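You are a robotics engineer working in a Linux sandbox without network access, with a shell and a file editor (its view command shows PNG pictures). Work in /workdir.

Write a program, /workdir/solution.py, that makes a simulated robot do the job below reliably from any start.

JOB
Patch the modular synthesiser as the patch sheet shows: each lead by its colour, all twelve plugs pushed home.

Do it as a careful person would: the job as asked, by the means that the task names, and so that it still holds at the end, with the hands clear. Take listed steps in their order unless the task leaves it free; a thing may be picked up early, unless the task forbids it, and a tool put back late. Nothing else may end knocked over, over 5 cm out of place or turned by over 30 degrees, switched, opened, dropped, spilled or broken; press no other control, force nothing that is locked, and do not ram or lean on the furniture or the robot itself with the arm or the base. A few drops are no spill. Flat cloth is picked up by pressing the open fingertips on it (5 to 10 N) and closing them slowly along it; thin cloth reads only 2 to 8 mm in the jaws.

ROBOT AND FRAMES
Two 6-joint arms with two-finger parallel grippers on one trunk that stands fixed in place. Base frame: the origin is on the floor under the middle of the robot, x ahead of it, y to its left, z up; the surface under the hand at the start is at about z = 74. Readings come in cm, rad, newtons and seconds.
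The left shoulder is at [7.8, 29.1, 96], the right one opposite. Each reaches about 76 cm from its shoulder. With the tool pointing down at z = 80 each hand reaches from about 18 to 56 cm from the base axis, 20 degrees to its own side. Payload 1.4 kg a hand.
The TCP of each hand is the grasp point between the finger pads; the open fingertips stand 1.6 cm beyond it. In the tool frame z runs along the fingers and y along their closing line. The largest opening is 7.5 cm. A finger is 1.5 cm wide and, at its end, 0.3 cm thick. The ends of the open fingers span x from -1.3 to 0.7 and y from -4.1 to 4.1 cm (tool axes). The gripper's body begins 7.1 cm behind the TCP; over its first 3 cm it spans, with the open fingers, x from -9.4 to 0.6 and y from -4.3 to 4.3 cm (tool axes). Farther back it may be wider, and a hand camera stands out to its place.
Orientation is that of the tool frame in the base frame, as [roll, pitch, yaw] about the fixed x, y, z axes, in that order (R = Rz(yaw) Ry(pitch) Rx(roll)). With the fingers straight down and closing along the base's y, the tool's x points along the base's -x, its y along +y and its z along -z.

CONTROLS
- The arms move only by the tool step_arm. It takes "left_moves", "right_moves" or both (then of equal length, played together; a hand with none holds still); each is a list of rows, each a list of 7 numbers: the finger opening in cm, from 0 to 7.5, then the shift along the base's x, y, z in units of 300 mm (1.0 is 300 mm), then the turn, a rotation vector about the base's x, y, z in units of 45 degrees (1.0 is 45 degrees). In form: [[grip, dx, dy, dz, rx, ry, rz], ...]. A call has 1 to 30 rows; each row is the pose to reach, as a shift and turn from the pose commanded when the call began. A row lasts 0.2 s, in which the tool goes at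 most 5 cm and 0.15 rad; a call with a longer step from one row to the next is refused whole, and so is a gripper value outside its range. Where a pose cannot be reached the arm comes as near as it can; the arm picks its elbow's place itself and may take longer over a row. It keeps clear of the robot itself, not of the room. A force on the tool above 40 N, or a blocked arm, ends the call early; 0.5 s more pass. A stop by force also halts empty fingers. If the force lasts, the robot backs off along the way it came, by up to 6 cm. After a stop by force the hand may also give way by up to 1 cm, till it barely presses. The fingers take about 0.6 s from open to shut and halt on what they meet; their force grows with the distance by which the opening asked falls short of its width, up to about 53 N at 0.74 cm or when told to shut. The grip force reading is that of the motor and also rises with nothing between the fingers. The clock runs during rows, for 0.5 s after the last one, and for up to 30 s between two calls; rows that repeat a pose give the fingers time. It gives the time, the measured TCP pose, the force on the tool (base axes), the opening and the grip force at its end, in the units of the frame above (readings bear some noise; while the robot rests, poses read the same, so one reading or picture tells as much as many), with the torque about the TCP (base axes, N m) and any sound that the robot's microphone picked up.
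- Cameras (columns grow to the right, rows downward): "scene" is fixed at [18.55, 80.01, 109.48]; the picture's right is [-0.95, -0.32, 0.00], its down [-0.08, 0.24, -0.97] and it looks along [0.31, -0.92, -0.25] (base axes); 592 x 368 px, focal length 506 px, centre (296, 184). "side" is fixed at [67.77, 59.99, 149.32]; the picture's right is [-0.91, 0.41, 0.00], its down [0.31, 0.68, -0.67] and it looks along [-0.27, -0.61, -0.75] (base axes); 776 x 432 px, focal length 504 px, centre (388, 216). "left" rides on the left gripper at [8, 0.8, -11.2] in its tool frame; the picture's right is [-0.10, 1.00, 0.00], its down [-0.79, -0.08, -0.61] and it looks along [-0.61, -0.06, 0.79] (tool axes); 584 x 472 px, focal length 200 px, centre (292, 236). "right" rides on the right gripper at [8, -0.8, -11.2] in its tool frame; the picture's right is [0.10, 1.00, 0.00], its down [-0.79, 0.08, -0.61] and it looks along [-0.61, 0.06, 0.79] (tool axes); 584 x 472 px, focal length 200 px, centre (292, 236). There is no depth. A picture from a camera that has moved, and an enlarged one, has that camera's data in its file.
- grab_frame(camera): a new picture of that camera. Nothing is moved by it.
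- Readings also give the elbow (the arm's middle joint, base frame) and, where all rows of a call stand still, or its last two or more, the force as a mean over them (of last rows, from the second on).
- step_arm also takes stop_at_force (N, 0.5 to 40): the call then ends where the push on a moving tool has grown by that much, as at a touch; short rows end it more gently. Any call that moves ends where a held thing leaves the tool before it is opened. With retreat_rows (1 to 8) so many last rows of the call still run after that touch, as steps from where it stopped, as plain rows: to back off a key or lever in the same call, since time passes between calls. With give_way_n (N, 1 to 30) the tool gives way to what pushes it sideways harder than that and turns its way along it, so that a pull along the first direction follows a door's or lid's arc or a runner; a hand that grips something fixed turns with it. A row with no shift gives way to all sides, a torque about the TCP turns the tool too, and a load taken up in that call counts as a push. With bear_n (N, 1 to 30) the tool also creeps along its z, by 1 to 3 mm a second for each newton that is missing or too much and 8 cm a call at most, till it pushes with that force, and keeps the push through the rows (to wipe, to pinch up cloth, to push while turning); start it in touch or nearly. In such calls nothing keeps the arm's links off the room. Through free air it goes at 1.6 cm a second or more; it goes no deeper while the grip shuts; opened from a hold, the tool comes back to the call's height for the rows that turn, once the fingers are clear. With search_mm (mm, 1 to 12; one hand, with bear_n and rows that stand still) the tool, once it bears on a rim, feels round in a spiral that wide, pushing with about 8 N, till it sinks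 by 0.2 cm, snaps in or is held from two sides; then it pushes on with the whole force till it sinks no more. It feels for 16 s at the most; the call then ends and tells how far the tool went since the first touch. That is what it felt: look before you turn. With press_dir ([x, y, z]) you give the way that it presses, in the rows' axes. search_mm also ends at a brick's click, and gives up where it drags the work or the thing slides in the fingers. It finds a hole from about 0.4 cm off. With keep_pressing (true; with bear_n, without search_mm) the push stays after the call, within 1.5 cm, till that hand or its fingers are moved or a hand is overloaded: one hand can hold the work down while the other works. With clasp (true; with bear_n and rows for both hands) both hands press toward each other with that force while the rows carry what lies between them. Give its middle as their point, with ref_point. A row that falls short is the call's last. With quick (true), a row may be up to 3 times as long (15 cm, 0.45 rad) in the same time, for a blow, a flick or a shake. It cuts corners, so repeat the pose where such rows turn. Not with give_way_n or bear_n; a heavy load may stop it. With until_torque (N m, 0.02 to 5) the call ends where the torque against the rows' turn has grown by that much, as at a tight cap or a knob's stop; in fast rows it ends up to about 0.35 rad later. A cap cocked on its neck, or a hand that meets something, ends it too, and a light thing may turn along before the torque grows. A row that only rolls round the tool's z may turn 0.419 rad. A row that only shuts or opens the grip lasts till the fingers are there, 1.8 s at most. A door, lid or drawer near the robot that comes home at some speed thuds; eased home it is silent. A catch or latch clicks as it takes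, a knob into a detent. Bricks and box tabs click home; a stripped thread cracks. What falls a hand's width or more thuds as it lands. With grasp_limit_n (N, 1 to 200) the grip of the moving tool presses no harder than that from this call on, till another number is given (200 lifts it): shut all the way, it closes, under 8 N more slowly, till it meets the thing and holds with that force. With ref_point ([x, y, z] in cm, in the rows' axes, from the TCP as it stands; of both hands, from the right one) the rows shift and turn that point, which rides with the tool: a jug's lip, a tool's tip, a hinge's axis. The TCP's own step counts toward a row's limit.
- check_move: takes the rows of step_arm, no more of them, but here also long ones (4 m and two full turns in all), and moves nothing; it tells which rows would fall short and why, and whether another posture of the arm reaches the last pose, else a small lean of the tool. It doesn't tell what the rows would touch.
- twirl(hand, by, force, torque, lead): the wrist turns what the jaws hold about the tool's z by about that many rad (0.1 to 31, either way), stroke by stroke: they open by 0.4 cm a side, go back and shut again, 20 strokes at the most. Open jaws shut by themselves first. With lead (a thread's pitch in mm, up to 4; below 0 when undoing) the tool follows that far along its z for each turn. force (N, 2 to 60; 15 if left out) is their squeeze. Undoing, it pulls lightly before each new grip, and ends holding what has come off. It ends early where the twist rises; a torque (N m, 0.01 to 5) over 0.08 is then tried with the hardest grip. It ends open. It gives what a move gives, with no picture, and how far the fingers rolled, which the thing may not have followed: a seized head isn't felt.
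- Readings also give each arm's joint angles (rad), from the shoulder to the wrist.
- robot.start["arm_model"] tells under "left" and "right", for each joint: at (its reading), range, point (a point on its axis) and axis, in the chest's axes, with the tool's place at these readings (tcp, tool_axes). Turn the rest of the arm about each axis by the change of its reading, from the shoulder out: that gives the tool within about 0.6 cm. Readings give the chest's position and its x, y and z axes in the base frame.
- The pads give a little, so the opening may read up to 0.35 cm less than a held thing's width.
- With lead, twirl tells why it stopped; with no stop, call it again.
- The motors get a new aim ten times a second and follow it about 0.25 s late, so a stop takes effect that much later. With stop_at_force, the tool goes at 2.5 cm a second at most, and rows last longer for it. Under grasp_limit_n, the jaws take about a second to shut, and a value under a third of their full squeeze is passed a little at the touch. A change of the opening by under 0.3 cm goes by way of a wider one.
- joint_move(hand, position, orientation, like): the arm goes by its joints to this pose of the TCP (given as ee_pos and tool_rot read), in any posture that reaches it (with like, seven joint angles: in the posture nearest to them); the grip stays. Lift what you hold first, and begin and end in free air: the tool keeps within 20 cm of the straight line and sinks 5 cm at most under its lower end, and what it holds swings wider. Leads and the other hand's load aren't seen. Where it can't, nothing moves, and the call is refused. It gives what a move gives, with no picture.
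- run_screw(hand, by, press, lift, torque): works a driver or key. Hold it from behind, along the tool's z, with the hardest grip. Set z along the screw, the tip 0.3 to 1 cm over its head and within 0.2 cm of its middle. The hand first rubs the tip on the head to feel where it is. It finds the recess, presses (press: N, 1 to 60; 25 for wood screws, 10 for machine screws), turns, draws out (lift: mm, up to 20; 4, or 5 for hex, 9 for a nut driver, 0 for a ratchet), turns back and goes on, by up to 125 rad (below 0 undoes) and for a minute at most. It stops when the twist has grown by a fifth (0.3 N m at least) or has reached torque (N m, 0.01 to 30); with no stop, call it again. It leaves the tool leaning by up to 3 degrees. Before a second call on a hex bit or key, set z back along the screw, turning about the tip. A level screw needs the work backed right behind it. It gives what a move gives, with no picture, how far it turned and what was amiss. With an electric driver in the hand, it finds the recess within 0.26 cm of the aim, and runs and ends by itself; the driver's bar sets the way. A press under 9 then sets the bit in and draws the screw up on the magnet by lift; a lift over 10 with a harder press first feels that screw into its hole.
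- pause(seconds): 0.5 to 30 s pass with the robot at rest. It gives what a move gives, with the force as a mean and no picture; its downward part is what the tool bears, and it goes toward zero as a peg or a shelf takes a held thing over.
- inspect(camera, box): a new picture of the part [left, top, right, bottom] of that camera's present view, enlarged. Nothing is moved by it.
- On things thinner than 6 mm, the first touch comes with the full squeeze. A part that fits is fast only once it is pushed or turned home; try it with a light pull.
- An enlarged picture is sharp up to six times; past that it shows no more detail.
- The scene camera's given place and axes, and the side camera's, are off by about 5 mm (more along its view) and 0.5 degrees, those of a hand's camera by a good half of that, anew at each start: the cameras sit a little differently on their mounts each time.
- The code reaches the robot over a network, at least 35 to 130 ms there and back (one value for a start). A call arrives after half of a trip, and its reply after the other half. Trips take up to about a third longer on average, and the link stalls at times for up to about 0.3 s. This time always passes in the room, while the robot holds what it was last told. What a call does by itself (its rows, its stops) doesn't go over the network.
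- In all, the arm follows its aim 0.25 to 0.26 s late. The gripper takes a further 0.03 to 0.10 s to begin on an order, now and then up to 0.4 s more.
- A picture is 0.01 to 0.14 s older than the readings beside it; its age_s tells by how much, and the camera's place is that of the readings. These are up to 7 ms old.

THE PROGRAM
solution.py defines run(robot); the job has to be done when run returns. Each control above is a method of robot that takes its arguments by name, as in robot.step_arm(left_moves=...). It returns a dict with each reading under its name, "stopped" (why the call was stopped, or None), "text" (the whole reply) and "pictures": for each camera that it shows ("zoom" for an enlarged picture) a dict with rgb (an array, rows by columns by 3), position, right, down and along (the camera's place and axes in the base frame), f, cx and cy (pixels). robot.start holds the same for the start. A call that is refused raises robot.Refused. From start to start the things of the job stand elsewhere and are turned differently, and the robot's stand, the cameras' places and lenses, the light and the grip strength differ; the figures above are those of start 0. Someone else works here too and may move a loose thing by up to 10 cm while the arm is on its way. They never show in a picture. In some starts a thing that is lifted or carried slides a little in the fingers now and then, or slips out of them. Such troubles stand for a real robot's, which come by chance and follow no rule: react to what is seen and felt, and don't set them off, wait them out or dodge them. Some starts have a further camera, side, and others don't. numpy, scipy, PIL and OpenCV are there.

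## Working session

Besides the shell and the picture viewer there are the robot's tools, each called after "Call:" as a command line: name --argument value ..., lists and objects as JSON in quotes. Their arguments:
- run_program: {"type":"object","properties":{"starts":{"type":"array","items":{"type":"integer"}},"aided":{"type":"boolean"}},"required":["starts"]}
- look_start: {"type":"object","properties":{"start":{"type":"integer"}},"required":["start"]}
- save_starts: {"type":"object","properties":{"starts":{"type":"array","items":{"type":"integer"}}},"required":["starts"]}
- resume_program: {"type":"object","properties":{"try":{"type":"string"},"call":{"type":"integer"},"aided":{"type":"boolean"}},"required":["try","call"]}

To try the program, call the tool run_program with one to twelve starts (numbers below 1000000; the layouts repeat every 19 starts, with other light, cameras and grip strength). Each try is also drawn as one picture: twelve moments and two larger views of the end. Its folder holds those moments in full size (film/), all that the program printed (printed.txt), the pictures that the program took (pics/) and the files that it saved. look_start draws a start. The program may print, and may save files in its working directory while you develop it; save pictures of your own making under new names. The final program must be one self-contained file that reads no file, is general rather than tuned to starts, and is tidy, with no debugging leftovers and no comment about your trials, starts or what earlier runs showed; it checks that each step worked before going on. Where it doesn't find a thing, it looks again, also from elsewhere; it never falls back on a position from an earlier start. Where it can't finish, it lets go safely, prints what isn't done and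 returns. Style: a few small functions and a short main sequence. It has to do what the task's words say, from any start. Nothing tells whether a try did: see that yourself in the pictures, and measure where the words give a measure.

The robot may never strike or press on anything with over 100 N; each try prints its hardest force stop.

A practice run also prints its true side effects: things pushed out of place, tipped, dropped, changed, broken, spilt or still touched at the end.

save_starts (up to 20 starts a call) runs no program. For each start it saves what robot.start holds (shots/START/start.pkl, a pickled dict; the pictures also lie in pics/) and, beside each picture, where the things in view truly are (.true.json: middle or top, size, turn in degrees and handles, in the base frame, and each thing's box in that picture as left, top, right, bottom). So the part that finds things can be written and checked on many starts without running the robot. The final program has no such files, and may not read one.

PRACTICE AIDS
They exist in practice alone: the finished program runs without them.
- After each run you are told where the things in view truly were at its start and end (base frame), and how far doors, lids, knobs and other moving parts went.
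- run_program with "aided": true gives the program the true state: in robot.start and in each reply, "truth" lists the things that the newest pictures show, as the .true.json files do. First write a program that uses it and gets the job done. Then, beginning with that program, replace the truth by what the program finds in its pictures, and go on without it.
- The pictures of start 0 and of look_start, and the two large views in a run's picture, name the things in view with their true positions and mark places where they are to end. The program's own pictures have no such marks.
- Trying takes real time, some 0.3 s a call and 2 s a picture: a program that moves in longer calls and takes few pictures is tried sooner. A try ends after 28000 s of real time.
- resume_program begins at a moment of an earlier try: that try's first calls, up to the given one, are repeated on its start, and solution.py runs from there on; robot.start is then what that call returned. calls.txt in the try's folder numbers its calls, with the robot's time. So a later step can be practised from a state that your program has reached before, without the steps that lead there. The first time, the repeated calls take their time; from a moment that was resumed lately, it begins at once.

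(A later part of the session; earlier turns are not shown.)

```bash
cd /workdir; sed -n 260,700p solution.py
```

```text
def robust_fit(errors, x, prior, weights, tolerance):
    """Minimise errors(x), in pixels, with a Gaussian prior about 0; gives x, its covariance and the errors."""
    for _ in range(4):
        e = errors(x + np.vstack([0 * x, 1e-4 * np.eye(len(x))]))
        slope, e = (e[1:] - e[0]).T / 1e-4, e[0]
        w = 4 * weights / (1 + (e / tolerance) ** 2)
        covariance = np.linalg.inv(slope.T @ (slope * w[:, None]) + np.linalg.inv(prior))
        x = x - covariance @ (slope.T @ (w * e) + np.linalg.solve(prior, x))
    return x, covariance, e


def random_search(score, prior, blurs):
    """The offset with the best score(offsets, blur), sought among ever closer samples of a Gaussian prior."""
    rng, x, spread = np.random.default_rng(0), np.zeros(len(prior)), prior
    for k, sigma in enumerate(blurs):
        samples = rng.multivariate_normal(x, spread, 500 if k else 2000)
        best = samples[np.argsort(-score(samples, sigma))[:25]]
        x = best[:8 if k else 1].mean(0)
        spread = 0.7 * (best - x).T @ (best - x) / len(best) + 0.2 * spread
    return x


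# ---------------------------------------------------------------- seeing the panel

def panel_edges():
    """Points on the panel's edges, the direction to the brighter side of each, and its weight (1 for printed circles)."""
    edges = []

    def circle(x, y, radius, sign, count):
        edges.extend([*(np.array([x, y, 0]) + radius * e), *(sign * e), 1.0]
                     for e in heading(np.arange(count) * 2 * np.pi / count))

    for m in range(len(MODULES)):
        y, sign = 17.5 - 7 * m, -1 if m in DARK_MODULES else 1
        for x, dy in ((0, 1.75), (0, -1.75), (-3.4, 0)):
            circle(x, y + dy, 0.22, 1, 8)
            circle(x, y + dy, 0.53, sign, 12)
        for x, dy in ((7.5, 2.71), (7.5, -2.71), (-5.085, 2.71), (-5.085, -2.71)):
            circle(x, y + dy, 0.225, sign, 6)
        if sign > 0:
            edges.extend([PANEL_FRONT, y + dy, 0, *X, 0.7] for dy in np.arange(-3, 3.1, 0.5))
            edges.extend([PANEL_REAR, y + dy, 0, *-X, 0.2] for dy in np.arange(-3, 3.1, 0.5))
    for y, sign in ((14, -1), (0, 1), (-7, -1), (-21, 1)):
        edges.extend([x, y, 0, *(sign * Y), 0.7] for x in np.arange(-5.2, 7.8, 0.4))
    edges = np.array(edges)
    return edges[:, :3], edges[:, 3:6], edges[:, 6]


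def locate_camera(picture, prior, blind=None):
    """The twist that makes the panel's edges fit a picture, its covariance, and how many points fit; or None."""
    points, brighter, weights = panel_edges()
    keep = picture.shows(picture.pixels(points), 4)
    if blind is not None:
        keep &= sample(blind, picture.pixels(points)) == 0
    if keep.sum() < 60:
        return None
    points, brighter, weights = points[keep], brighter[keep], weights[keep]
    normals = picture.normals(points, np.cross(brighter, Z), brighter)
    grey = np.log(picture.rgb.astype(np.float32).mean(2) + 25)

    def pixels(twists):
        return picture.pixels(points, picture.pose.twisted(twists))

    def score(twists, sigma):
        slope = np.dstack(np.gradient(blur(grey, sigma))[::-1]) * np.float32(2.5 * sigma)
        return dot(sample(slope / (norm(slope)[..., None] + 0.25), pixels(twists)), normals) @ weights

    doubt = np.median(pixels(np.random.default_rng(0).multivariate_normal(np.zeros(6), prior, 30)).std(0))
    twist = random_search(score, prior, np.geomspace(max(1.5, doubt / 5), 1.2, 9 if doubt > 6 else 4))
    smooth = blur(grey, 0.8)
    for reach in (5, 3, 2, 2):
        found, rise = nearest_edge(smooth, pixels(twist), normals, reach)
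        usable = (rise > 0.03) & picture.shows(found, 4)
        twist, covariance, errors = robust_fit(lambda t: dot(pixels(t) - found, normals), twist, 4 * prior,
                                               usable * weights * np.minimum(rise / 0.1, 1), reach / 4)
    fitting = usable & (abs(errors) < 0.8)
    circles = weights == 1
    count = fitting[circles].sum()
    return (twist, covariance, count) if count >= max(30, 0.25 * circles.sum()) else None


def flat_pose(x, y, yaw):
    return Pose(np.stack([x, y, 0 * x + TABLE_HEIGHT - TABLE], -1), turn(np.multiply.outer(yaw, Z)))


def likely_synth_poses(picture):
    """The poses in the base frame at which the picture best matches the modules' pattern of dark and light.

    As the pattern repeats after three modules, each is followed by the poses that far to its sides.
    """
    points = grid([-5, -2, 1.5, 7.3], np.arange(-20.1, 21, 1.75), [0])
    pattern = np.where(np.isin((21 - points[:, 1]) // 7, DARK_MODULES), -1.0, 1.0)
    pattern = unit(pattern - pattern.mean())
    grey = blur(np.log(picture.rgb.astype(np.float32).mean(2) + 25), 1.0)

    def match(places):
        seen = sample(grey, picture.pixels(flat_pose(*places.T).outer(points)))
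        seen -= seen.mean(1, keepdims=True)
        return seen @ pattern / (norm(seen) + 1)

    places = grid(np.arange(25, 80, 2), np.arange(-60, 60, 2), np.arange(-1.6, 1.6, 0.08))
    scores = np.concatenate([match(part) for part in np.array_split(places, 20)])
    for _ in range(3):
        rough = places[np.argmax(scores)]
        scores[norm((places - rough) / [6, 6, 0.3]) < 1] = -1
        pose = flat_pose(*rough + random_search(lambda by, _: match(rough + by), np.diag([1, 1, 0.04]) ** 2, range(4)))
        yield from (pose.shifted(aside * pose.R[:, 1]) for aside in (0, 21, -21))


def placement_doubt(picture):
    """The covariance of a picture's twist while the synth's pose is known only roughly."""
    lever = np.eye(6)
    lever[3:, :3] = np.cross(np.eye(3), picture.pose.p).T
    return lever @ np.diag([0.008, 0.008, 0.02, 0.6, 0.8, 0.6]) ** 2 @ lever.T


def grey_tint(picture):
    """The tint with which the picture shows the grey table and the panel."""
    points = grid(np.arange(-21, 8), np.arange(-21, 22), [0])
    points[points[:, 0] < -6, 2] = TABLE
    pixels = picture.pixels(points)
    colours = sample(picture.rgb, pixels[picture.shows(pixels)]) + 1.0
    colours = colours[colours.min(1) >= np.median(colours.min(1))]
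    return np.median(colours / colours.mean(1, keepdims=True), 0)


# ---------------------------------------------------------------- seeing plugs

# Where a plug's outline is looked at: six points on the front face, then a pair on the sides at each z.
OUTLINE_Z = np.repeat([0.75, 0.55, 0.35, 0.1, -0.15, -0.4, -0.7, -1.0, -1.4, -1.8, -2.0, -2.25, -2.7, -3.1], 2)
WHOLE = np.ones(6 + len(OUTLINE_Z), bool)
BESIDE_JAWS = np.r_[WHOLE[:6], abs(OUTLINE_Z + 0.5) > 0.8]


@dataclass
class Fit:
    """A plug's pose, the covariance of its twist, and how well each point of its outline fits, from 0 to 1."""
    plug: Pose
    covariance: np.ndarray
    fitting: np.ndarray

    def shows(self, points):
        return self.fitting.sum() >= points and self.fitting[:6].sum() >= 1.8

    def merit(self):
        """How well the outline fits, less for a loose plug that would point up, sink into the ground or float."""
        pin = self.plug.R[:, 2]
        afloat = self.plug.p[2] - ground_under(self.plug.p) - resting_height(pin)
        return self.fitting.sum() - 10 * max(pin[2], 0) - min(max(-2 * afloat, afloat), 3)


def colour_mask(picture, colour, strict=False):
    """How surely each pixel has a lead's colour, from 0 to 1. A strict mask leaves out wood, a pale orange."""
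    hue = LEADS[colour][0]
    hsv = cv2.cvtColor(blur(picture.rgb.astype(np.float32), 0.7) / np.float32(picture.white), cv2.COLOR_RGB2HSV)
    off = abs((hsv[..., 0] - hue + 180) % 360 - 180)
    saturation = hsv[..., 1] * np.interp(hsv[..., 2], (0, 25, 70, 160, 220), (0, 0.8, 0.92, 0.97, 1.3))
    ramp = (0.42, 0.62) if strict and colour == "orange" else (0.28, 0.5) if hue < 60 else (0.22, 0.42)
    mask = np.clip(((11 if hue < 60 else 22) - off) / 4 + 0.5, 0, 1) * np.float32(np.interp(saturation, ramp, (0, 1)))
    highlight = cv2.getStructuringElement(cv2.MORPH_ELLIPSE, (3 + 2 * int(min(picture.f, 1200) / 160),) * 2)
    return np.where(hsv[..., 2] > 110, cv2.morphologyEx(mask, cv2.MORPH_CLOSE, highlight), mask)


def plug_outline(plug, eye):
    """Points on plugs' outlines as seen from `eye`, and the outward way at each."""
    pin, view = plug.R[..., None, :, 2], unit(plug.p - eye)[..., None, :]
    slant, across = dot(pin, view)[..., None], unit(np.cross(pin, view))
    away, ahead = np.cross(across, pin) * np.sign(slant), unit(pin - slant * view)
    sine, rounding = np.outer([0.52, 0.7, 0.86], [1, -1]).reshape(-1, 1), 0.12
    cosine = np.sqrt(1 - sine ** 2)
    face_out = unit(sine * abs(slant) * across + cosine * ahead)
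    face = (FACE - rounding) * pin + (PLUG_RADIUS - rounding) * (sine * across - cosine * away) + rounding * face_out
    z = OUTLINE_Z[:, None]
    radius = np.interp(z, *PLUG_PROFILE)
    taper = (radius - np.interp(z - 0.01, *PLUG_PROFILE)) / 0.01
    cosine = np.minimum(taper * abs(slant) / np.sqrt(1.0001 - slant ** 2), 0.9)
    radial = np.resize([1, -1], z.shape) * np.sqrt(1 - cosine ** 2) * across + cosine * away
    return (plug.p[..., None, :] + np.concatenate([face, z * pin + radius * radial], -2),
            np.concatenate([face_out, unit(radial - taper * pin)], -2))


def outline_contrast(picture, mask, plugs, gap):
    """How much higher the mask is `gap` inside the plugs' outlines than outside, at each point of them."""
    points, outward = plug_outline(plugs, picture.pose.p)
    return sample(mask, picture.pixels(points - gap * outward)) - sample(mask, picture.pixels(points + gap * outward))


def stands_out(picture, colour, plug):
    """Whether the colour ends at a plug's outline, as it doesn't on a box of that colour."""
    points, outward = plug_outline(plug, picture.pose.p)
    return sample(colour_mask(picture, colour, strict=True), picture.pixels(points + 0.45 * outward)).mean() < 0.18


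def ground_under(points):
    return np.where(box_distance(points * [1, 1, 0], *CASE) < 0.5, 0, TABLE)


def resting_height(pins):
    """How high above the ground plugs rest with their pins pointing these ways."""
    sine = -pins[..., 2]
    cosine = np.sqrt(1.0001 - sine ** 2)
    return np.maximum(PLUG_RADIUS * cosine + 0.9 * abs(sine), 0.17 * cosine + (FACE + PIN_LENGTH) * sine)


def in_work_area(points):
    return ((points > [-32, -36, TABLE - 3]) & (points < [24, 36, 8])).all(-1)


def guess_plugs(picture, colour):
    """Rough poses of what may be plugs, the likeliest first. They are sought where the colour is thickest."""
    mask, eye = colour_mask(picture, colour, strict=True), picture.pose.p
    thickness = blur(cv2.distanceTransform(np.uint8(mask > 0.6), cv2.DIST_L2, 5), 1.0)
    peaks = (thickness > picture.f / 170) & (thickness >= cv2.dilate(thickness, np.ones((9, 9), np.uint8)))
    pins = unit(heading(np.arange(24) * np.pi / 12) - np.array([0, 0.4, 1, 2.5])[:, None, None] * Z).reshape(-1, 3)
    soft, found = blur(mask, max(0.6, picture.f / 300)), []
    for ray, half_width in zip(picture.rays(np.argwhere(peaks)[:, ::-1] + 0.5), thickness[peaks]):
        by_size = PLUG_RADIUS * picture.f / (half_width + 0.7)
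        depths = (np.array([[TABLE], [0]]) + resting_height(pins) - eye[2]) / min(ray[2], -1e-3)
        depths = np.vstack([depths, by_size + 0 * depths[0]])[..., None] + np.zeros(3)
        places = eye + depths[..., None] * ray + np.array([-0.3, 0.2, 0.7])[:, None] * pins[:, None]
        some = in_work_area(places) & (abs(np.log(np.maximum(depths, 1) / by_size)) < 0.4)
        if some.any():
            plugs = pointing(places[some], np.broadcast_to(pins[:, None], places.shape)[some])
            contrast = outline_contrast(picture, soft, plugs, 0.22)
            parts = np.stack([part.mean(1) for part in np.split(contrast, [6, 22], 1)])
            afloat = abs(plugs.p[:, 2] - ground_under(plugs.p) - resting_height(plugs.R[..., 2]))
            end_on = abs(plugs.R[..., 2] @ unit(ray)) > 0.88
            scores = (parts.sum(0) + parts.min(0)) / 4 - 0.03 * afloat - end_on
            found.append((scores.max(), plugs[np.argmax(scores)]))
    guesses = []
    for score, plug in sorted(found, key=lambda item: -item[0]):
        if score > 0.42 and all(norm(np.cross(plug.p - other.p, unit(plug.p - eye))) > 2 for other in guesses):
            guesses.append(plug)
    return guesses


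def snap_outline(picture, mask, guess, prior, visible, twist):
    """Draw a plug's outline, from `twist` of a guess on, to the edges of the masked colour."""
    smooth, scale = blur(picture.rgb.astype(np.float32), 0.8), picture.scale(guess.p)
    slop = 0.5 + 0.02 * scale

    def pixels(twists):
        return picture.pixels(plug_outline(guess.twisted(twists), picture.pose.p)[0])

    for reach in np.maximum(2, np.round(np.array([0.3, 0.15, 0.07, 0.04]) * scale)):
        points, outward = plug_outline(guess.twisted(twist), picture.pose.p)
        inward = unit(picture.pixels(points - 0.01 * outward) - picture.pixels(points))
        found, rise = nearest_edge(smooth, picture.pixels(points), inward, reach, mask)
        usable = visible & (rise > 3) & picture.shows(found, 3)
        twist, covariance, errors = robust_fit(lambda t: dot(pixels(t) - found, inward), twist, prior,
                                               usable * 0.15, max(slop, reach / 4))
    return Fit(guess.twisted(twist), covariance, usable * np.exp(-0.5 * (errors / slop) ** 2))


def fit_plug(picture, colour, guess, prior, visible=WHOLE):
    """Fit a plug's outline near a guess whose twist has the covariance `prior`."""
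    mask, scale, inverse = colour_mask(picture, colour), picture.scale(guess.p), np.linalg.inv(prior)

    def score(twists, sigma):
        contrast = outline_contrast(picture, blur(mask, max(sigma * scale, 0.7)), guess.twisted(twists), 1.3 * sigma)
        return contrast @ np.where(visible, 1, 0.3) + contrast[:, :6].sum(1) - 0.2 * dot(twists @ inverse, twists)

    fit = snap_outline(picture, mask, guess, prior, visible, random_search(score, prior, np.geomspace(0.2, 0.07, 5)))
    return fit


def fit_loose_plug(picture, colour, guess, doubt, earlier=None):
    """Fit a plug at whichever slant to the view suits best.

    One that lies flat, within `doubt` of the ground, is preferred, and so is one that points as it did `earlier`.
    """
    eye, mask = picture.pose.p, colour_mask(picture, colour)
    first = fit_plug(picture, colour, guess, spread(0.2, 0.3, 1.5, guess.p - eye))
    view, pin = unit(first.plug.p - eye), first.plug.R[:, 2]
    ahead, face = unit(pin - (pin @ view) * view), first.plug.p + FACE * pin
    fits = [(0, first)]
    for slant in np.radians([-50, -22, 22, 50]):
        pin = np.cos(slant) * ahead + np.sin(slant) * view
        fit = snap_outline(picture, mask, pointing(face - FACE * pin, pin), spread(0.25, 0.3, 2, view), WHOLE, np.zeros(6))
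        fits.append((0, fit))
    if earlier and earlier.R[:, 2] @ pin > 0:
        same = pointing(face - FACE * earlier.R[:, 2], earlier.R[:, 2])
        fits.append((1.5, snap_outline(picture, mask, same, spread(0.04, 0.3, 2, view), WHOLE, np.zeros(6))))
    for ground in (TABLE, 0):
        pin = unit(ahead - ahead[2] / min(view[2], -0.05) * view)
        flat = pointing(face + (ground + PLUG_RADIUS - face[2]) / min(view[2], -0.05) * view - FACE * pin, pin)
        if norm(flat.p - first.plug.p) < 6 and ground_under(flat.p) == ground:
            fit = snap_outline(picture, mask, flat, np.diag([0.015, 0.015, 0.3, 2, 2, doubt]) ** 2, WHOLE, np.zeros(6))
            fits.append((4 - abs(fit.plug.R[2, 2]) / 0.05 - abs(fit.plug.p[2] - flat.p[2]) / (2 * doubt), fit))
    best = max(fits, key=lambda item: item[0] + item[1].merit())[1]
    return best


def spread(angle, shift, depth=0.0, view=Z):
    """A twist's covariance: `angle` and `shift` every way, and `depth` more along `view`."""
    covariance = np.diag([angle] * 3 + [shift] * 3) ** 2
    covariance[3:, 3:] += depth ** 2 * np.outer(unit(view), unit(view))
    return covariance


def held_spread(tool, plug):
    """The covariance of a held plug's twist: it may have slid and turned between the jaws, but hardly across them."""
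    closing = tool.R[:, 1]
    covariance = spread(0.025, 0.25, 0.25, plug.R[:, 2])
    covariance[:3, :3] += 0.13 ** 2 * np.outer(closing, closing)
    return covariance


def fit_held_plug(picture, colour, tool, plug):
    """Fit a held plug as it was taken and as its cable may have turned it since, and keep the better fit."""
    guesses = (plug.twisted(np.r_[angle * tool.R[:, 1], 0, 0, 0]) for angle in (0.03, 0.22))
    fits = (fit_plug(picture, colour, guess, held_spread(tool, plug), BESIDE_JAWS) for guess in guesses)
    return max(fits, key=lambda fit: fit.fitting.sum() + fit.fitting[:6].sum())


# ---------------------------------------------------------------- the arms

BODY, NECK, PIN = (-0.15, 1.1), (-2.8, 0.45), (2.0, 0.35)  # where the jaws can take a plug: its z, and their width on it
PLAY = 1.1  # how much wider the jaws open
OPEN = BODY[1] + PLAY
TIPS = 12


class Trouble(Exception):
    """A step did not work."""


def gripper_spheres(hand, opening):
    """Spheres (x, y, z, radius) that outline the gripper in the tool frame; the first TIPS are on its fingertips.

    An open fingertip has a radius below zero, as it may rest on what a plug lies on.
    """
    jaws = (min(opening - PLAY, BODY[1]), 0), (opening, -0.3)
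    spheres = [(x, side * (gap / 2 + 0.3), 1.6, radius) for gap, radius in jaws for x in (-0.45, 0.7) for side in (1, -1)]
    for z in (0.5, -0.6, -1.6, -2.6, -3.6, -4.8, -6):
        back = np.interp(z, (-4.8, -3.1, 1.6), (-9.5, -5, -0.45))
        thickness = np.interp(z, (-5.3, -1, 1.6), (2.1, 0.65, 0.3))
        spheres += [(x, side * (opening / 2 + thickness), z, 0)
                    for x in np.linspace(back, 0.7, 2 + int(-back / 2)) for side in (1, -1)]
    spheres += [(*point, 0.2) for point in grid(np.linspace(-9.4, 0.6, 5), np.linspace(-4.3, 4.3, 4), [-7.1])]
    spheres += [(*point, 0.2) for point in grid([-9.4, -4.4, 0.6], [-4.3, 4.3], [-8.5, -10])]
    spheres += [(-4.4, 0, -12, 3.3), (-4.4, 0, -17, 6)]
    side = 0.8 if hand == "left" else -0.8
    return np.float32(spheres + [(1.5, side, -11.2, 0.7), (4.5, side, -11.2, 0.7), (8, side, -11.2, 1.6)])


def gravity_torques(points, axes, tool):
    """Roughly what the arm's weight puts on its second to fifth joint, in N m."""
    masses = ((1.4, points[..., 1:3, :].mean(-2), 2), (1.0, points[..., 2:4, :].mean(-2), 3),
              (0.9, points[..., 4, :], 4), (0.7, tool.p - 7 * tool.R[..., 2], 6))
    return np.stack([sum(0.098 * kg * dot(axes[..., j, :], np.cross(Z, centre - points[..., j, :]))
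                         for kg, centre, link in masses if link > j) for j in range(1, 5)], -1)


class Arm:
    """One arm, moved in the synth frame.

    The motors' readings are off by joint offsets, sag and a shift, and the camera sits askew on its mount. A Kalman
    filter learns these errors from each picture of the panel; its last six values take what is left, and fade as the
    arm moves.
    """
    OFFSETS, SAG, SHIFT, MOUNT, REST = slice(0, 6), slice(6, 10), slice(10, 13), slice(13, 19), slice(19, 25)
    PRIOR = np.repeat([0.04, 0.002, 0.01, 1.2, 0.006, 0.25, 0.004, 0.12], [6, 3, 1, 3, 3, 3, 3, 3])

    def __init__(self, rig, hand):
        self.rig, self.hand = rig, hand
        self.lens = Picture.of(rig.robot.start["pictures"][hand])
        self.mount = self.reading().inverse() @ self.lens.pose
        self.errors, self.doubt = np.zeros(len(self.PRIOR)), np.diag(self.PRIOR ** 2)
        self.aim, self.slack = self.joints(), SLACK.copy()
        self.opening, self.looks, self.grip = 7.5, 0, None

    def read(self, name):
        return self.rig.state[f"{self.hand}_{name}"]

    def reading(self):
        return Pose(np.array(self.read("ee_pos")), Rotation.from_euler("xyz", self.read("tool_rot")).as_matrix())

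    def joints(self):
        return joint_angles(self.hand, self.reading())

    def width(self):
        return self.read("gripper_width")

    def joint_errors(self, q):
        sag = self.errors[self.SAG] * gravity_torques(*arm_chain(self.hand, q))
        return self.errors[self.OFFSETS] + sag @ np.eye(6)[1:5]

    def tool_error(self):
        return self.errors[self.REST] + np.r_[0, 0, 0, self.errors[self.SHIFT]]

    def pose(self, q=None):
        """The tool's true pose at these joint readings (by default the present ones)."""
        q = self.joints() if q is None else q
        return self.rig.synth.inverse() @ arm_chain(self.hand, q + self.joint_errors(q))[2].twisted(self.tool_error())

    def joints_for(self, tool):
        """What the joints read when the tool truly is at these poses."""
        q = joint_angles(self.hand, (self.rig.synth @ tool).twisted(-self.tool_error()))
        return q - self.joint_errors(q - self.errors[self.OFFSETS])

    def camera(self, tool=None):
        return (tool or self.pose()) @ self.mount.twisted(self.errors[self.MOUNT])

    def error_slopes(self):
        """How each error twists the camera."""
        q = self.joints()
        points, axes, tool = arm_chain(self.hand, q + self.joint_errors(q))
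        lens = (tool @ self.mount).p
        joints = np.hstack([axes, np.cross(axes, lens - points)]).T
        rest = np.eye(6)
        rest[3:, :3] = np.cross(np.eye(3), lens - tool.p).T
        slopes = [joints, joints[:, 1:5] * gravity_torques(points, axes, tool), np.eye(6)[:, 3:],
                  np.kron(np.eye(2), tool.R), rest]
        return np.kron(np.eye(2), self.rig.synth.R.T) @ np.hstack(slopes)

    def camera_doubt(self):
        """The covariance of the camera's twist."""
        slopes = self.error_slopes()
        return slopes @ self.doubt @ slopes.T

    def blind(self):
        """The part of the camera's picture that the gripper hides."""
        spheres, mask = gripper_spheres(self.hand, self.opening)[:-5, :3], np.zeros(self.lens.size[::-1], np.float32)
        for part in (spheres[:, 1] > 0, spheres[:, 1] < 0, spheres[:, 2] < -7):
            outline = np.int32(self.lens.pixels(spheres[part], self.mount))
            cv2.fillConvexPoly(mask, cv2.convexHull(np.vstack([outline, outline + np.int32([0, 30])])), 1)
        return mask

    def zoom(self, at=None, radius=None):
        picture = self.rig.photograph(self.hand, replace(self.lens, pose=self.camera()), at, radius)
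        return replace(picture, pose=self.camera())

    def look(self):
        """A picture, and whether the panel was found in it; the arm's errors are learnt from that."""
        picture, slopes, expected = self.zoom(), self.error_slopes(), self.camera_doubt()
        found = picture.pose.p[2] > 2.5 and locate_camera(picture, expected + spread(0.002, 0.05), self.blind())
        if found:
            gain = self.doubt @ slopes.T @ np.linalg.inv(expected + 4 * found[1] + 1e-8 * np.eye(6))
            self.errors += gain @ found[0]
```

```bash
cd /workdir; sed -n 700,1060p solution.py
```

```text
            self.errors += gain @ found[0]
            self.doubt -= gain @ slopes @ self.doubt
            self.doubt = (self.doubt + self.doubt.T) / 2
            self.looks += 1
            picture.pose = self.camera()
        if found and picture.pose.p[2] > 15:
            picture.white = self.lens.white = grey_tint(picture)
        return picture, bool(found)

    def play(self, rows, opening=None):
        """Play rows of joint angles; tells why the call was stopped, if it was."""
        self.opening = self.opening if opening is None else opening
        twists = arm_chain(self.hand, self.aim)[2].twist_to(arm_chain(self.hand, np.array(rows))[2])
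        moves = np.column_stack([np.full(len(rows), self.opening), twists[:, 3:] / 30, twists[:, :3] / (np.pi / 4)])
        before = self.reading()
        self.rig.state = self.rig.call("step_arm", **{f"{self.hand}_moves": moves.tolist()})
        stopped = self.rig.state["stopped"]
        self.rig.snaps += "snap" in str(self.rig.state.get("heard"))
        self.aim = self.joints() if stopped else rows[-1]
        moved = before.twist_to(self.reading())
        fade = np.ones(len(self.PRIOR))
        fade[self.REST] = np.exp(-norm(moved[:3]) / 0.8 - norm(moved[3:]) / 20 - 0.01)
        self.errors *= fade
        self.doubt = self.doubt * np.outer(fade, fade) + np.diag((1 - fade ** 2) * self.PRIOR ** 2)
        return stopped

    def halt(self):
        """Make the present pose the commanded one."""
        self.aim = self.joints()
        at, axes, angles = (list(self.read(name)) for name in ("ee_pos", "tool_rot", "joint angles"))
        with suppress(Trouble):
            self.rig.state = self.rig.call("joint_move", hand=self.hand, position=at, orientation=axes, like=angles)

    def behind(self, q):
        """How far the tool is from where it would be at these joint angles; a rad counts as 10 cm."""
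        twist = arm_chain(self.hand, q)[2].twist_to(self.reading())
        return norm(twist[3:]) + 10 * norm(twist[:3])

    def steer(self, aims, speed=4.0, hold=0, leash=np.inf):
        """Lead the aim through these joint angles, by `speed` cm a row at most, and keep it for `hold` rows.

        Tells whether the arm came along, without a stop and within `leash` of its aim.
        """
        fine = finely(np.vstack([self.aim, aims]))
        tools = arm_chain(self.hand, fine)[2]
        steps = tools[:-1].twist_to(tools[1:])
        times = np.r_[0, np.cumsum(np.maximum(norm(steps[:, :3]) / 0.135, norm(steps[:, 3:]) / speed) + 1e-6)]
        ticks = np.r_[np.linspace(0, times[-1], int(np.ceil(times[-1])) + 1)[1:], [times[-1]] * hold]
        rows = np.column_stack([np.interp(ticks, times, angles) for angles in fine.T])
        for part in np.array_split(rows, (len(rows) + 19) // 20):
            if self.play(part):
                return False
            if self.behind(self.aim) > leash:
                self.halt()
                return False
        return True

    def leading(self, path):
        """Aims for a path of joint angles: each ahead of its joint by what the friction holds that back."""
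        path = np.vstack([self.joints(), path])
        ahead = [np.clip(self.aim - path[0], -self.slack, self.slack)]
        for move in np.diff(path, axis=0):
            ahead.append(np.where(abs(move) > 0.0015, self.slack * np.sign(move), ahead[-1]))
        return (path + ahead)[1:]

    def back_off(self, path):
        """Go 15 cm back along a path of joint angles, from where the arm has stuck on it."""
        fine = finely(path)
        back = fine[np.argmin(norm(fine - self.joints()))::-1]
        gone = np.cumsum(np.r_[0, norm(np.diff(arm_chain(self.hand, back)[2].p, axis=0))])
        self.steer(back[gone < 15], 2, leash=4.6)

    def follow(self, path, speed=4.0, hold=1):
        """Go through joint angles. From how far the arm then falls short, its load and friction are learnt."""
        start, aims = self.joints(), self.leading(path)
        if not self.steer(aims, speed, hold, leash=4.6):
            self.back_off(np.vstack([start, path]))
            raise Trouble(f"the {self.hand} arm was held up on its way")
        if (abs(path[-1] - self.joints()) > SLACK + 0.006).any():
            self.play([self.aim])
        short = path[-1] - self.joints()
        self.aim = self.aim - short / max(1.5, self.behind(path[-1]) / 1.1)
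        self.slack += 0.15 * np.clip(short, -0.004, 0.004) * np.sign(aims[-1] - path[-1])
        self.slack = np.clip(self.slack, 0.4 * SLACK, 1.6 * SLACK)

    def move(self, goal, speed=2.0, hold=1):
        """Go straight to a pose."""
        start = self.pose()
        twist = start.twist_to(goal)
        shares = np.linspace(0, 1, 2 + int(norm(twist[3:]) / 2.5 + norm(twist[:3]) / 0.2))[1:]
        self.follow(limited(self.joints_for(start.twisted(np.outer(shares, twist)))), speed, hold)

    def settle(self, goal, tolerance, tries):
        """Go to a nearby pose, again and again until the fingertips rest within `tolerance` of their place."""
        for k in range(tries):
            self.move(goal, speed=1.5)
            miss = (self.pose().outer(FINGERTIP[None]) - goal.outer(FINGERTIP[None]))[0]
            if norm(miss * [1, 1, 0.6]) < tolerance:
                break

    def pushing_aim(self, tool, force):
        """The aim with which the soft joints hold the tool at a pose while it pushes down with `force`."""
        q = self.joints_for(tool)
        points, axes, at = arm_chain(self.hand, q)
        return q - force * np.cross(axes, at.outer(FINGERTIP[None]) - points)[..., 2] / STIFFNESS

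    def set_opening(self, opening):
        self.play([self.aim], opening)
        return self.width()


class Rig:
    """The robot, its last readings, and what is known of the synth."""

    def __init__(self, robot):
        self.robot, self.state = robot, robot.start
        self.synth = None  # its pose in the base frame
        self.fixed = None  # the name of the fixed camera that found it, and its view
        self.seated = {}  # jack: the colour of the plug in it
        self.arms = [Arm(self, hand) for hand in HANDS]
        self.busy = None  # the arm that is over the table
        self.colour = None  # the lead that is being worked on
        self.lying = dict.fromkeys(LEADS, np.zeros((0, 3)))  # colour: points on top of that lead, before the synth
        self.snaps = 0  # how many plugs have been heard to snap in
        self.failures = self.carries = 0  # how many steps in a row have failed, or only laid a plug elsewhere
        self.tried = []  # the tool poses at which the jaws have closed on the present lead
        self.random = np.random.default_rng(0)

    def call(self, control, **arguments):
        try:
            return getattr(self.robot, control)(**arguments)
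        except self.robot.Refused as refusal:
            raise Trouble(f"{control} was refused: {refusal}") from refusal

    def jacks_of(self, colour):
        return [jack for jack, held in self.seated.items() if held == colour]

    def photograph(self, camera, view, at=None, radius=None):
        """A picture from a camera whose whole `view` is known, enlarged to show `radius` around the point `at`."""
        if at is None:
            reply = self.call("grab_frame", camera=camera)
        else:
            half = view.size * np.clip(radius * view.scale(at) / view.size.min(), 1 / 12, 1 / 2)
            middle = np.clip(view.pixels(at[None])[0], half, view.size - half)
            box = [int(round(edge)) for edge in (*(middle - half), *(middle + half))]
            reply = self.call("inspect", camera=camera, box=box)
        data = reply["pictures"][camera if at is None else "zoom"]
        return replace(Picture.of(data), pose=view.pose, white=view.white)


# ---------------------------------------------------------------- planning

ARCH = 11.0  # how high a plugged lead stands over the panel


def room_distance(rig, points, stand=18.0, spare=None):
    """How far points are from the table, the synth and its plugs (but the one in `spare`), and the things around."""
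    points = np.float32(points)
    boxes = [CASE, ((3.2, -20.5, -9), (5, 20.5, 1.6)), ((-14, -36, -9), (11, -27, -2.5))]
    boxes += [(JACKS[jack] - 0.65, JACKS[jack] + [0.65, 0.65, 4.0]) for jack in rig.seated if jack != spare]
    in_base = np.float32(rig.synth.outer(points.reshape(-1, 3))).reshape(points.shape)
    in_base[..., 1] = abs(in_base[..., 1])
    return np.min([points[..., 2] - TABLE, 0.94 * (stand - points[..., 0]) + 0.34 * (points[..., 2] - TABLE),
                   *(box_distance(in_base, *box) - 1.5 for box in TRUNK),
                   *(box_distance(points, *box) for box in boxes)], 0)


def clearances(arm, tools, opening=OPEN, **room):
    """How far each sphere of the gripper is from the room, at each pose."""
    spheres = gripper_spheres(arm.hand, opening)
    return room_distance(arm.rig, tools.outer(spheres[:, :3]), **room) - spheres[:, 3]


def arch_distances(rig, points):
    """How far points are from the space in which each plugged lead arches; below zero inside."""
    pairs = (np.array([JACKS[jack] for jack in rig.jacks_of(colour)]) for colour in LEADS)
    boxes = [(pair.min(0) - [2, 2, 0], pair.max(0) + [2, 2, ARCH]) for pair in pairs if len(pair) == 2]
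    return np.array([np.full(points.shape[:-1], 99.0)] + [box_distance(np.float32(points), *box) for box in boxes])


def brushing(arm, tools):
    """How deep the gripper is among the plugged leads' arches, at each pose. The camera may hook one and counts most."""
    spheres = gripper_spheres(arm.hand, OPEN)
    spheres = np.vstack([spheres[-3:] + [0, 0, 0, 1], spheres[-4::-3]])
    weights = np.r_[0.5, 0.5, 0.5, np.full(len(spheres) - 3, 1 / len(spheres))]
    return np.clip(spheres[:, 3] - arch_distances(arm.rig, tools.outer(spheres[:, :3])), 0, 2).sum(0) @ weights


def gap_to_leads(rig, points, colours):
    """How far points are, across the table, from the loose leads of these colours; and how high the nearest is there."""
    lying = np.vstack([[99, 0, TABLE]] + [rig.lying[colour] for colour in colours if not rig.jacks_of(colour)])
    gaps, nearest = cKDTree(lying[:, :2]).query(points[..., :2])
    return gaps, lying[nearest, 2]


def treading(arm, tools, opening=OPEN):
    """How deep the open gripper would tread into the other loose leads, at each pose."""
    points = tools.outer(gripper_spheres(arm.hand, opening)[4:, :3])
    low, depths = points[..., 2] < TABLE + 1.4, np.zeros(points.shape[:-1])
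    gaps, tops = gap_to_leads(arm.rig, points[low], [colour for colour in LEADS if colour != arm.rig.colour])
    depths[low] = np.clip(tops + 0.1 - points[low][:, 2], 0, 1.2) * np.interp(gaps, (0.2, 0.9), (1, 0))
    return depths.max(-1)


def too_near(gaps, way, wanted):
    """By how much the gaps along a way fall short of what is wanted. Toward its ends, less will do."""
    near_ends = np.minimum(gaps[0] + 0.4 * norm(way - way[0]), gaps[-1] + 0.4 * norm(way - way[-1]))
    return max((np.minimum(near_ends, wanted) - gaps).max(), 0)


def plan_way(arm, goal, tether=None, stand=18.0):
    """Joint angles that lead to a tool pose, clear of the room; a tether (place, length) keeps the fingertips near."""
    start, end, spheres = arm.joints(), limited(arm.joints_for(goal)), gripper_spheres(arm.hand, arm.opening)
    offsets = np.vstack([grid([0, -5], [0], [0, 3, 7, 12, 18]), grid([-10], [0], [3, 10])])
    first, last = (limited(arm.joints_for(pose.shifted(offsets)), np.minimum(EASY_LOW, q), np.maximum(EASY_HIGH, q))
                   for pose, q in ((arm.pose(), start), (goal, end)))
    ways = np.array([[start, a, b, end] for a in first for b in last])
    along = np.hstack([np.linspace(ways[:, k], ways[:, k + 1], count, axis=1) for k, count in enumerate((4, 14, 4))])
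    tools = arm.pose(along.reshape(-1, 6))
    tools = Pose(tools.p.reshape(len(ways), -1, 3), tools.R.reshape(len(ways), -1, 3, 3))
    costs = norm(np.diff(tools.p, axis=1)).sum(1) / 25 + 1.5 * brushing(arm, tools).sum(1)
    if tether:
        costs += 2 * np.maximum(norm(tools.p - tether[0]).max(1) - tether[1], 0)
    best = np.inf, None
    for k in np.argsort(costs):
        if costs[k] < best[0]:
            room = clearances(arm, tools[k], arm.opening, stand=stand).min(1)
            arches = (arch_distances(arm.rig, tools[k].outer(spheres[:, :3])) - spheres[:, 3]).min((0, 2))
            near = 3 * too_near(room, tools.p[k], 3.5) + 1.5 * too_near(arches, tools.p[k], min(arches[-1], 2))
            best = min(best, (costs[k] + near, k))
    return ways[best[1], 1:]


def within_reach(arm, tool, shift):
    """The tool pose shifted by as much of `shift` as the arm can reach, but by a third of it at least."""
    tools = tool.shifted(np.outer(np.linspace(1, 1 / 3, 9), shift))
    return tools[np.argmax(np.minimum(joint_margin(arm.joints_for(tools)), -0.02))]


def tipped_to_reach(arm, tool):
    """Joint angles for a tool pose that is tipped forward as far as the arm needs to reach it."""
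    side = heading(arm.joints_for(tool)[0] + np.pi / 2) @ arm.rig.synth.R
    q = arm.joints_for(tool.twisted(np.outer(np.arange(0, -1.8, -0.1), np.r_[side, 0, 0, 0])))
    margin = np.minimum(q - EASY_LOW, EASY_HIGH - q)[:, :4].min(1)
    return limited(q[np.argmax(np.minimum(margin, 0.03))], EASY_LOW, EASY_HIGH)


def dangling(arm, tool):
    """Joint angles near a tool pose, at which the held lead hangs down where it would from that pose."""
    bend, aim = arm.grip.held.outer(-8 * Z[None]), tool
    for _ in range(2):
        aim = aim.shifted((tool.outer(bend) - arm.pose(tipped_to_reach(arm, aim)).outer(bend))[0] * [1, 1, 0])
    return tipped_to_reach(arm, aim)


def share_in_view(arm, tools, points):
    """How many of the points the camera shows from each tool pose, past the gripper and the case, from 0 to 1."""
    cameras = arm.camera(tools)
    pixels = arm.lens.pixels(points, cameras)
    sight = cameras.p[:, None] - points
    at_panel_height = points + sight * np.clip(-points[:, 2:] / np.maximum(sight[..., 2:], 0.1), 0, 1)
    past_case = (points[:, 2] > 0) | (box_distance(at_panel_height, *CASE) > 0.2)
    return (arm.lens.shows(pixels, 25) & (sample(arm.blind(), pixels) == 0) & past_case).mean(1)


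def plan_view(arm, targets, eye):
    """A tool pose from which the camera, about at `eye`, sees most of the targets past the gripper; and its merit."""
    rng, count = arm.rig.random, 5000
    q = rng.uniform(JOINT_LOW, JOINT_HIGH, (count, 6))
    toward = arm.rig.synth.outer(eye[None])[0] - SHOULDERS[arm.hand]
    q[:, :5] = q[:, :5] * [0, 0, 0, 0.65, 0.6] + [np.arctan2(toward[1], toward[0]), 0.5, 1.5, 0.5, 0]
    R = arm.rig.synth.R.T @ arm_chain(arm.hand, q)[2].R
    eyes = eye + rng.normal(0, [3, 5, 3], (count, 3))
    tools = Pose(eyes - R @ arm.mount.p, R)
    q = arm.joints_for(tools)
    tools, q, eyes = (values[joint_margin(q) > 0.05] for values in (tools, q, eyes))
    if not len(q):
        return None, -np.inf
    panel = np.minimum(share_in_view(arm, tools, np.array(list(JACKS.values())) + 0.1 * Z), 0.5)
    merit = 10 * share_in_view(arm, tools, targets) + 4 * panel - norm(eyes - eye) / 8 - 0.4 * abs(q - arm.joints()).max(1)
    best = np.argsort(-merit)[:60]
    merit = merit[best] + np.minimum(clearances(arm, tools[best]).min(1) - 6, 0) - 5 * brushing(arm, tools[best])
    return tools[best[np.argmax(merit)]], merit.max()


@dataclass
class Grip:
    """A way to take a plug: its pose in the shut jaws, the tool's pose, the way back, the jaws' width open and shut."""
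    arm: Arm
    plug: Pose
    held: Pose
    tool: Pose
    back: np.ndarray
    opening: float
    width: float
    merit: float


def held_plug(angle, depth, part=BODY):
    """A plug in the tool frame, at `angle` from the fingers toward the camera, their tips `depth` past its axis."""
    pin = np.stack([np.sin(angle), 0 * angle, np.cos(angle)], -1)
    side = np.cross(Y, pin)
    sunk = np.sign(angle) * (depth - 0.575 * abs(np.cos(angle)))
    return Pose(FINGERTIP - part[0] * pin + sunk[..., None] * side, np.stack([side, Y + 0 * pin, pin], -1))


def jaw_opening(part, skew):
    """How far the jaws open for a part of a plug that lies askew between them."""
    return (part[1] + PLAY + np.sin(abs(skew))) / np.cos(skew)


def spun(plug, rolls):
    return plug @ Pose(np.zeros((len(rolls), 3)), turn(np.outer(rolls, Z)))


def stand_behind(plug):
    """Where the patch sheet's stand may begin."""
    return max(18.0, plug.p[0] + 2.5)


def tried_before(rig, tools):
    """How often the jaws have closed at about these poses during the work on the present lead."""
    twists = (tools.twist_to(tool) for tool in rig.tried)
    return sum(np.exp(-dot(twist, twist * np.repeat([16, 0.7], 3))) for twist in twists)


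def best_grip(arm, plug, angles, skew, bonus, part=BODY, firm=False, spare=None):
    """The best grip on a part of a plug, or None. A firm one is deep and meets nothing on its way.

    It is sought over the roll about the plug, the plug's angle in the jaws (in the range `angles`, each worth
    bonus(angle)), the jaws' skew to the plug, the fingertips' depth, and a shift aside that keeps a finger off a wall.
    """
    rng, room = arm.rig.random, dict(spare=spare, stand=stand_behind(plug))
    low, high = np.array([[-4, 4], angles, [-skew, skew], [0.25 if firm else 0.1, 0.75], [-0.4, 0.4]]).T
    level = unit(np.cross(Z, plug.R[:, 2]))

    def grips(options):
        roll, angle, skews, depth, aside = options.T
        held, swivel = held_plug(angle, depth, part), turn(np.outer(skews, X))
        middle = (part[0] - 1.4 * np.maximum(abs(skews[:, None]) - 0.5, 0)) * Z
        lying = spun(plug, roll).shifted(np.outer(aside, level)) @ Pose(middle - part[0] * swivel[..., 2], swivel)
        tools = lying @ held.inverse()
        return held, tools, unit(lying.R[..., 0] * np.sign(angle)[:, None] - tools.R[..., 2] + 0.5 * Z)

    def merits(options):
        _, tools, back = grips(options)
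        _, angle, skews, depth, aside = options.T
        q, rise = arm.joints_for(tools), tools.shifted(2.5 * back)
        margin = np.minimum(joint_margin(q), joint_margin(arm.joints_for(rise)) + 0.05)
        opening = jaw_opening(part, np.median(abs(skews)))
        gaps = clearances(arm, tools, opening, **room)
        fault = (np.maximum(-gaps.min(1), 0) + 5 * np.maximum(-margin, 0)
                 + np.maximum(1.5 - room_distance(arm.rig, plug.p + 4 * back, **room), 0))
        tilt = tools.R[:, 2, 1]
        off_middle = abs(aside - 0.8 * tilt * (tools.R[..., 1] @ level))
        merit = (bonus(angle) + np.interp(margin, (0, 0.06, 0.2), (-0.8, 0.25, 0.8)) + 4 * np.minimum(depth, 0.6)
                 + 0.5 * depth + np.interp(gaps[:, TIPS:].min(1), (0, 0.3, 0.7), (-1.5, 0.4, 1.4)))
        awkward = 1.5 * (abs(skews) + off_middle) + abs(tilt) + 12 * abs(tilt) ** 3 + 0.1 * abs(q - arm.joints()).max(1)
        risky = 2 * brushing(arm, tools) + 2.5 * treading(arm, tools, opening) + 1.5 * tried_before(arm.rig, tools)
        return merit - awkward - risky - 10 * fault, fault
```

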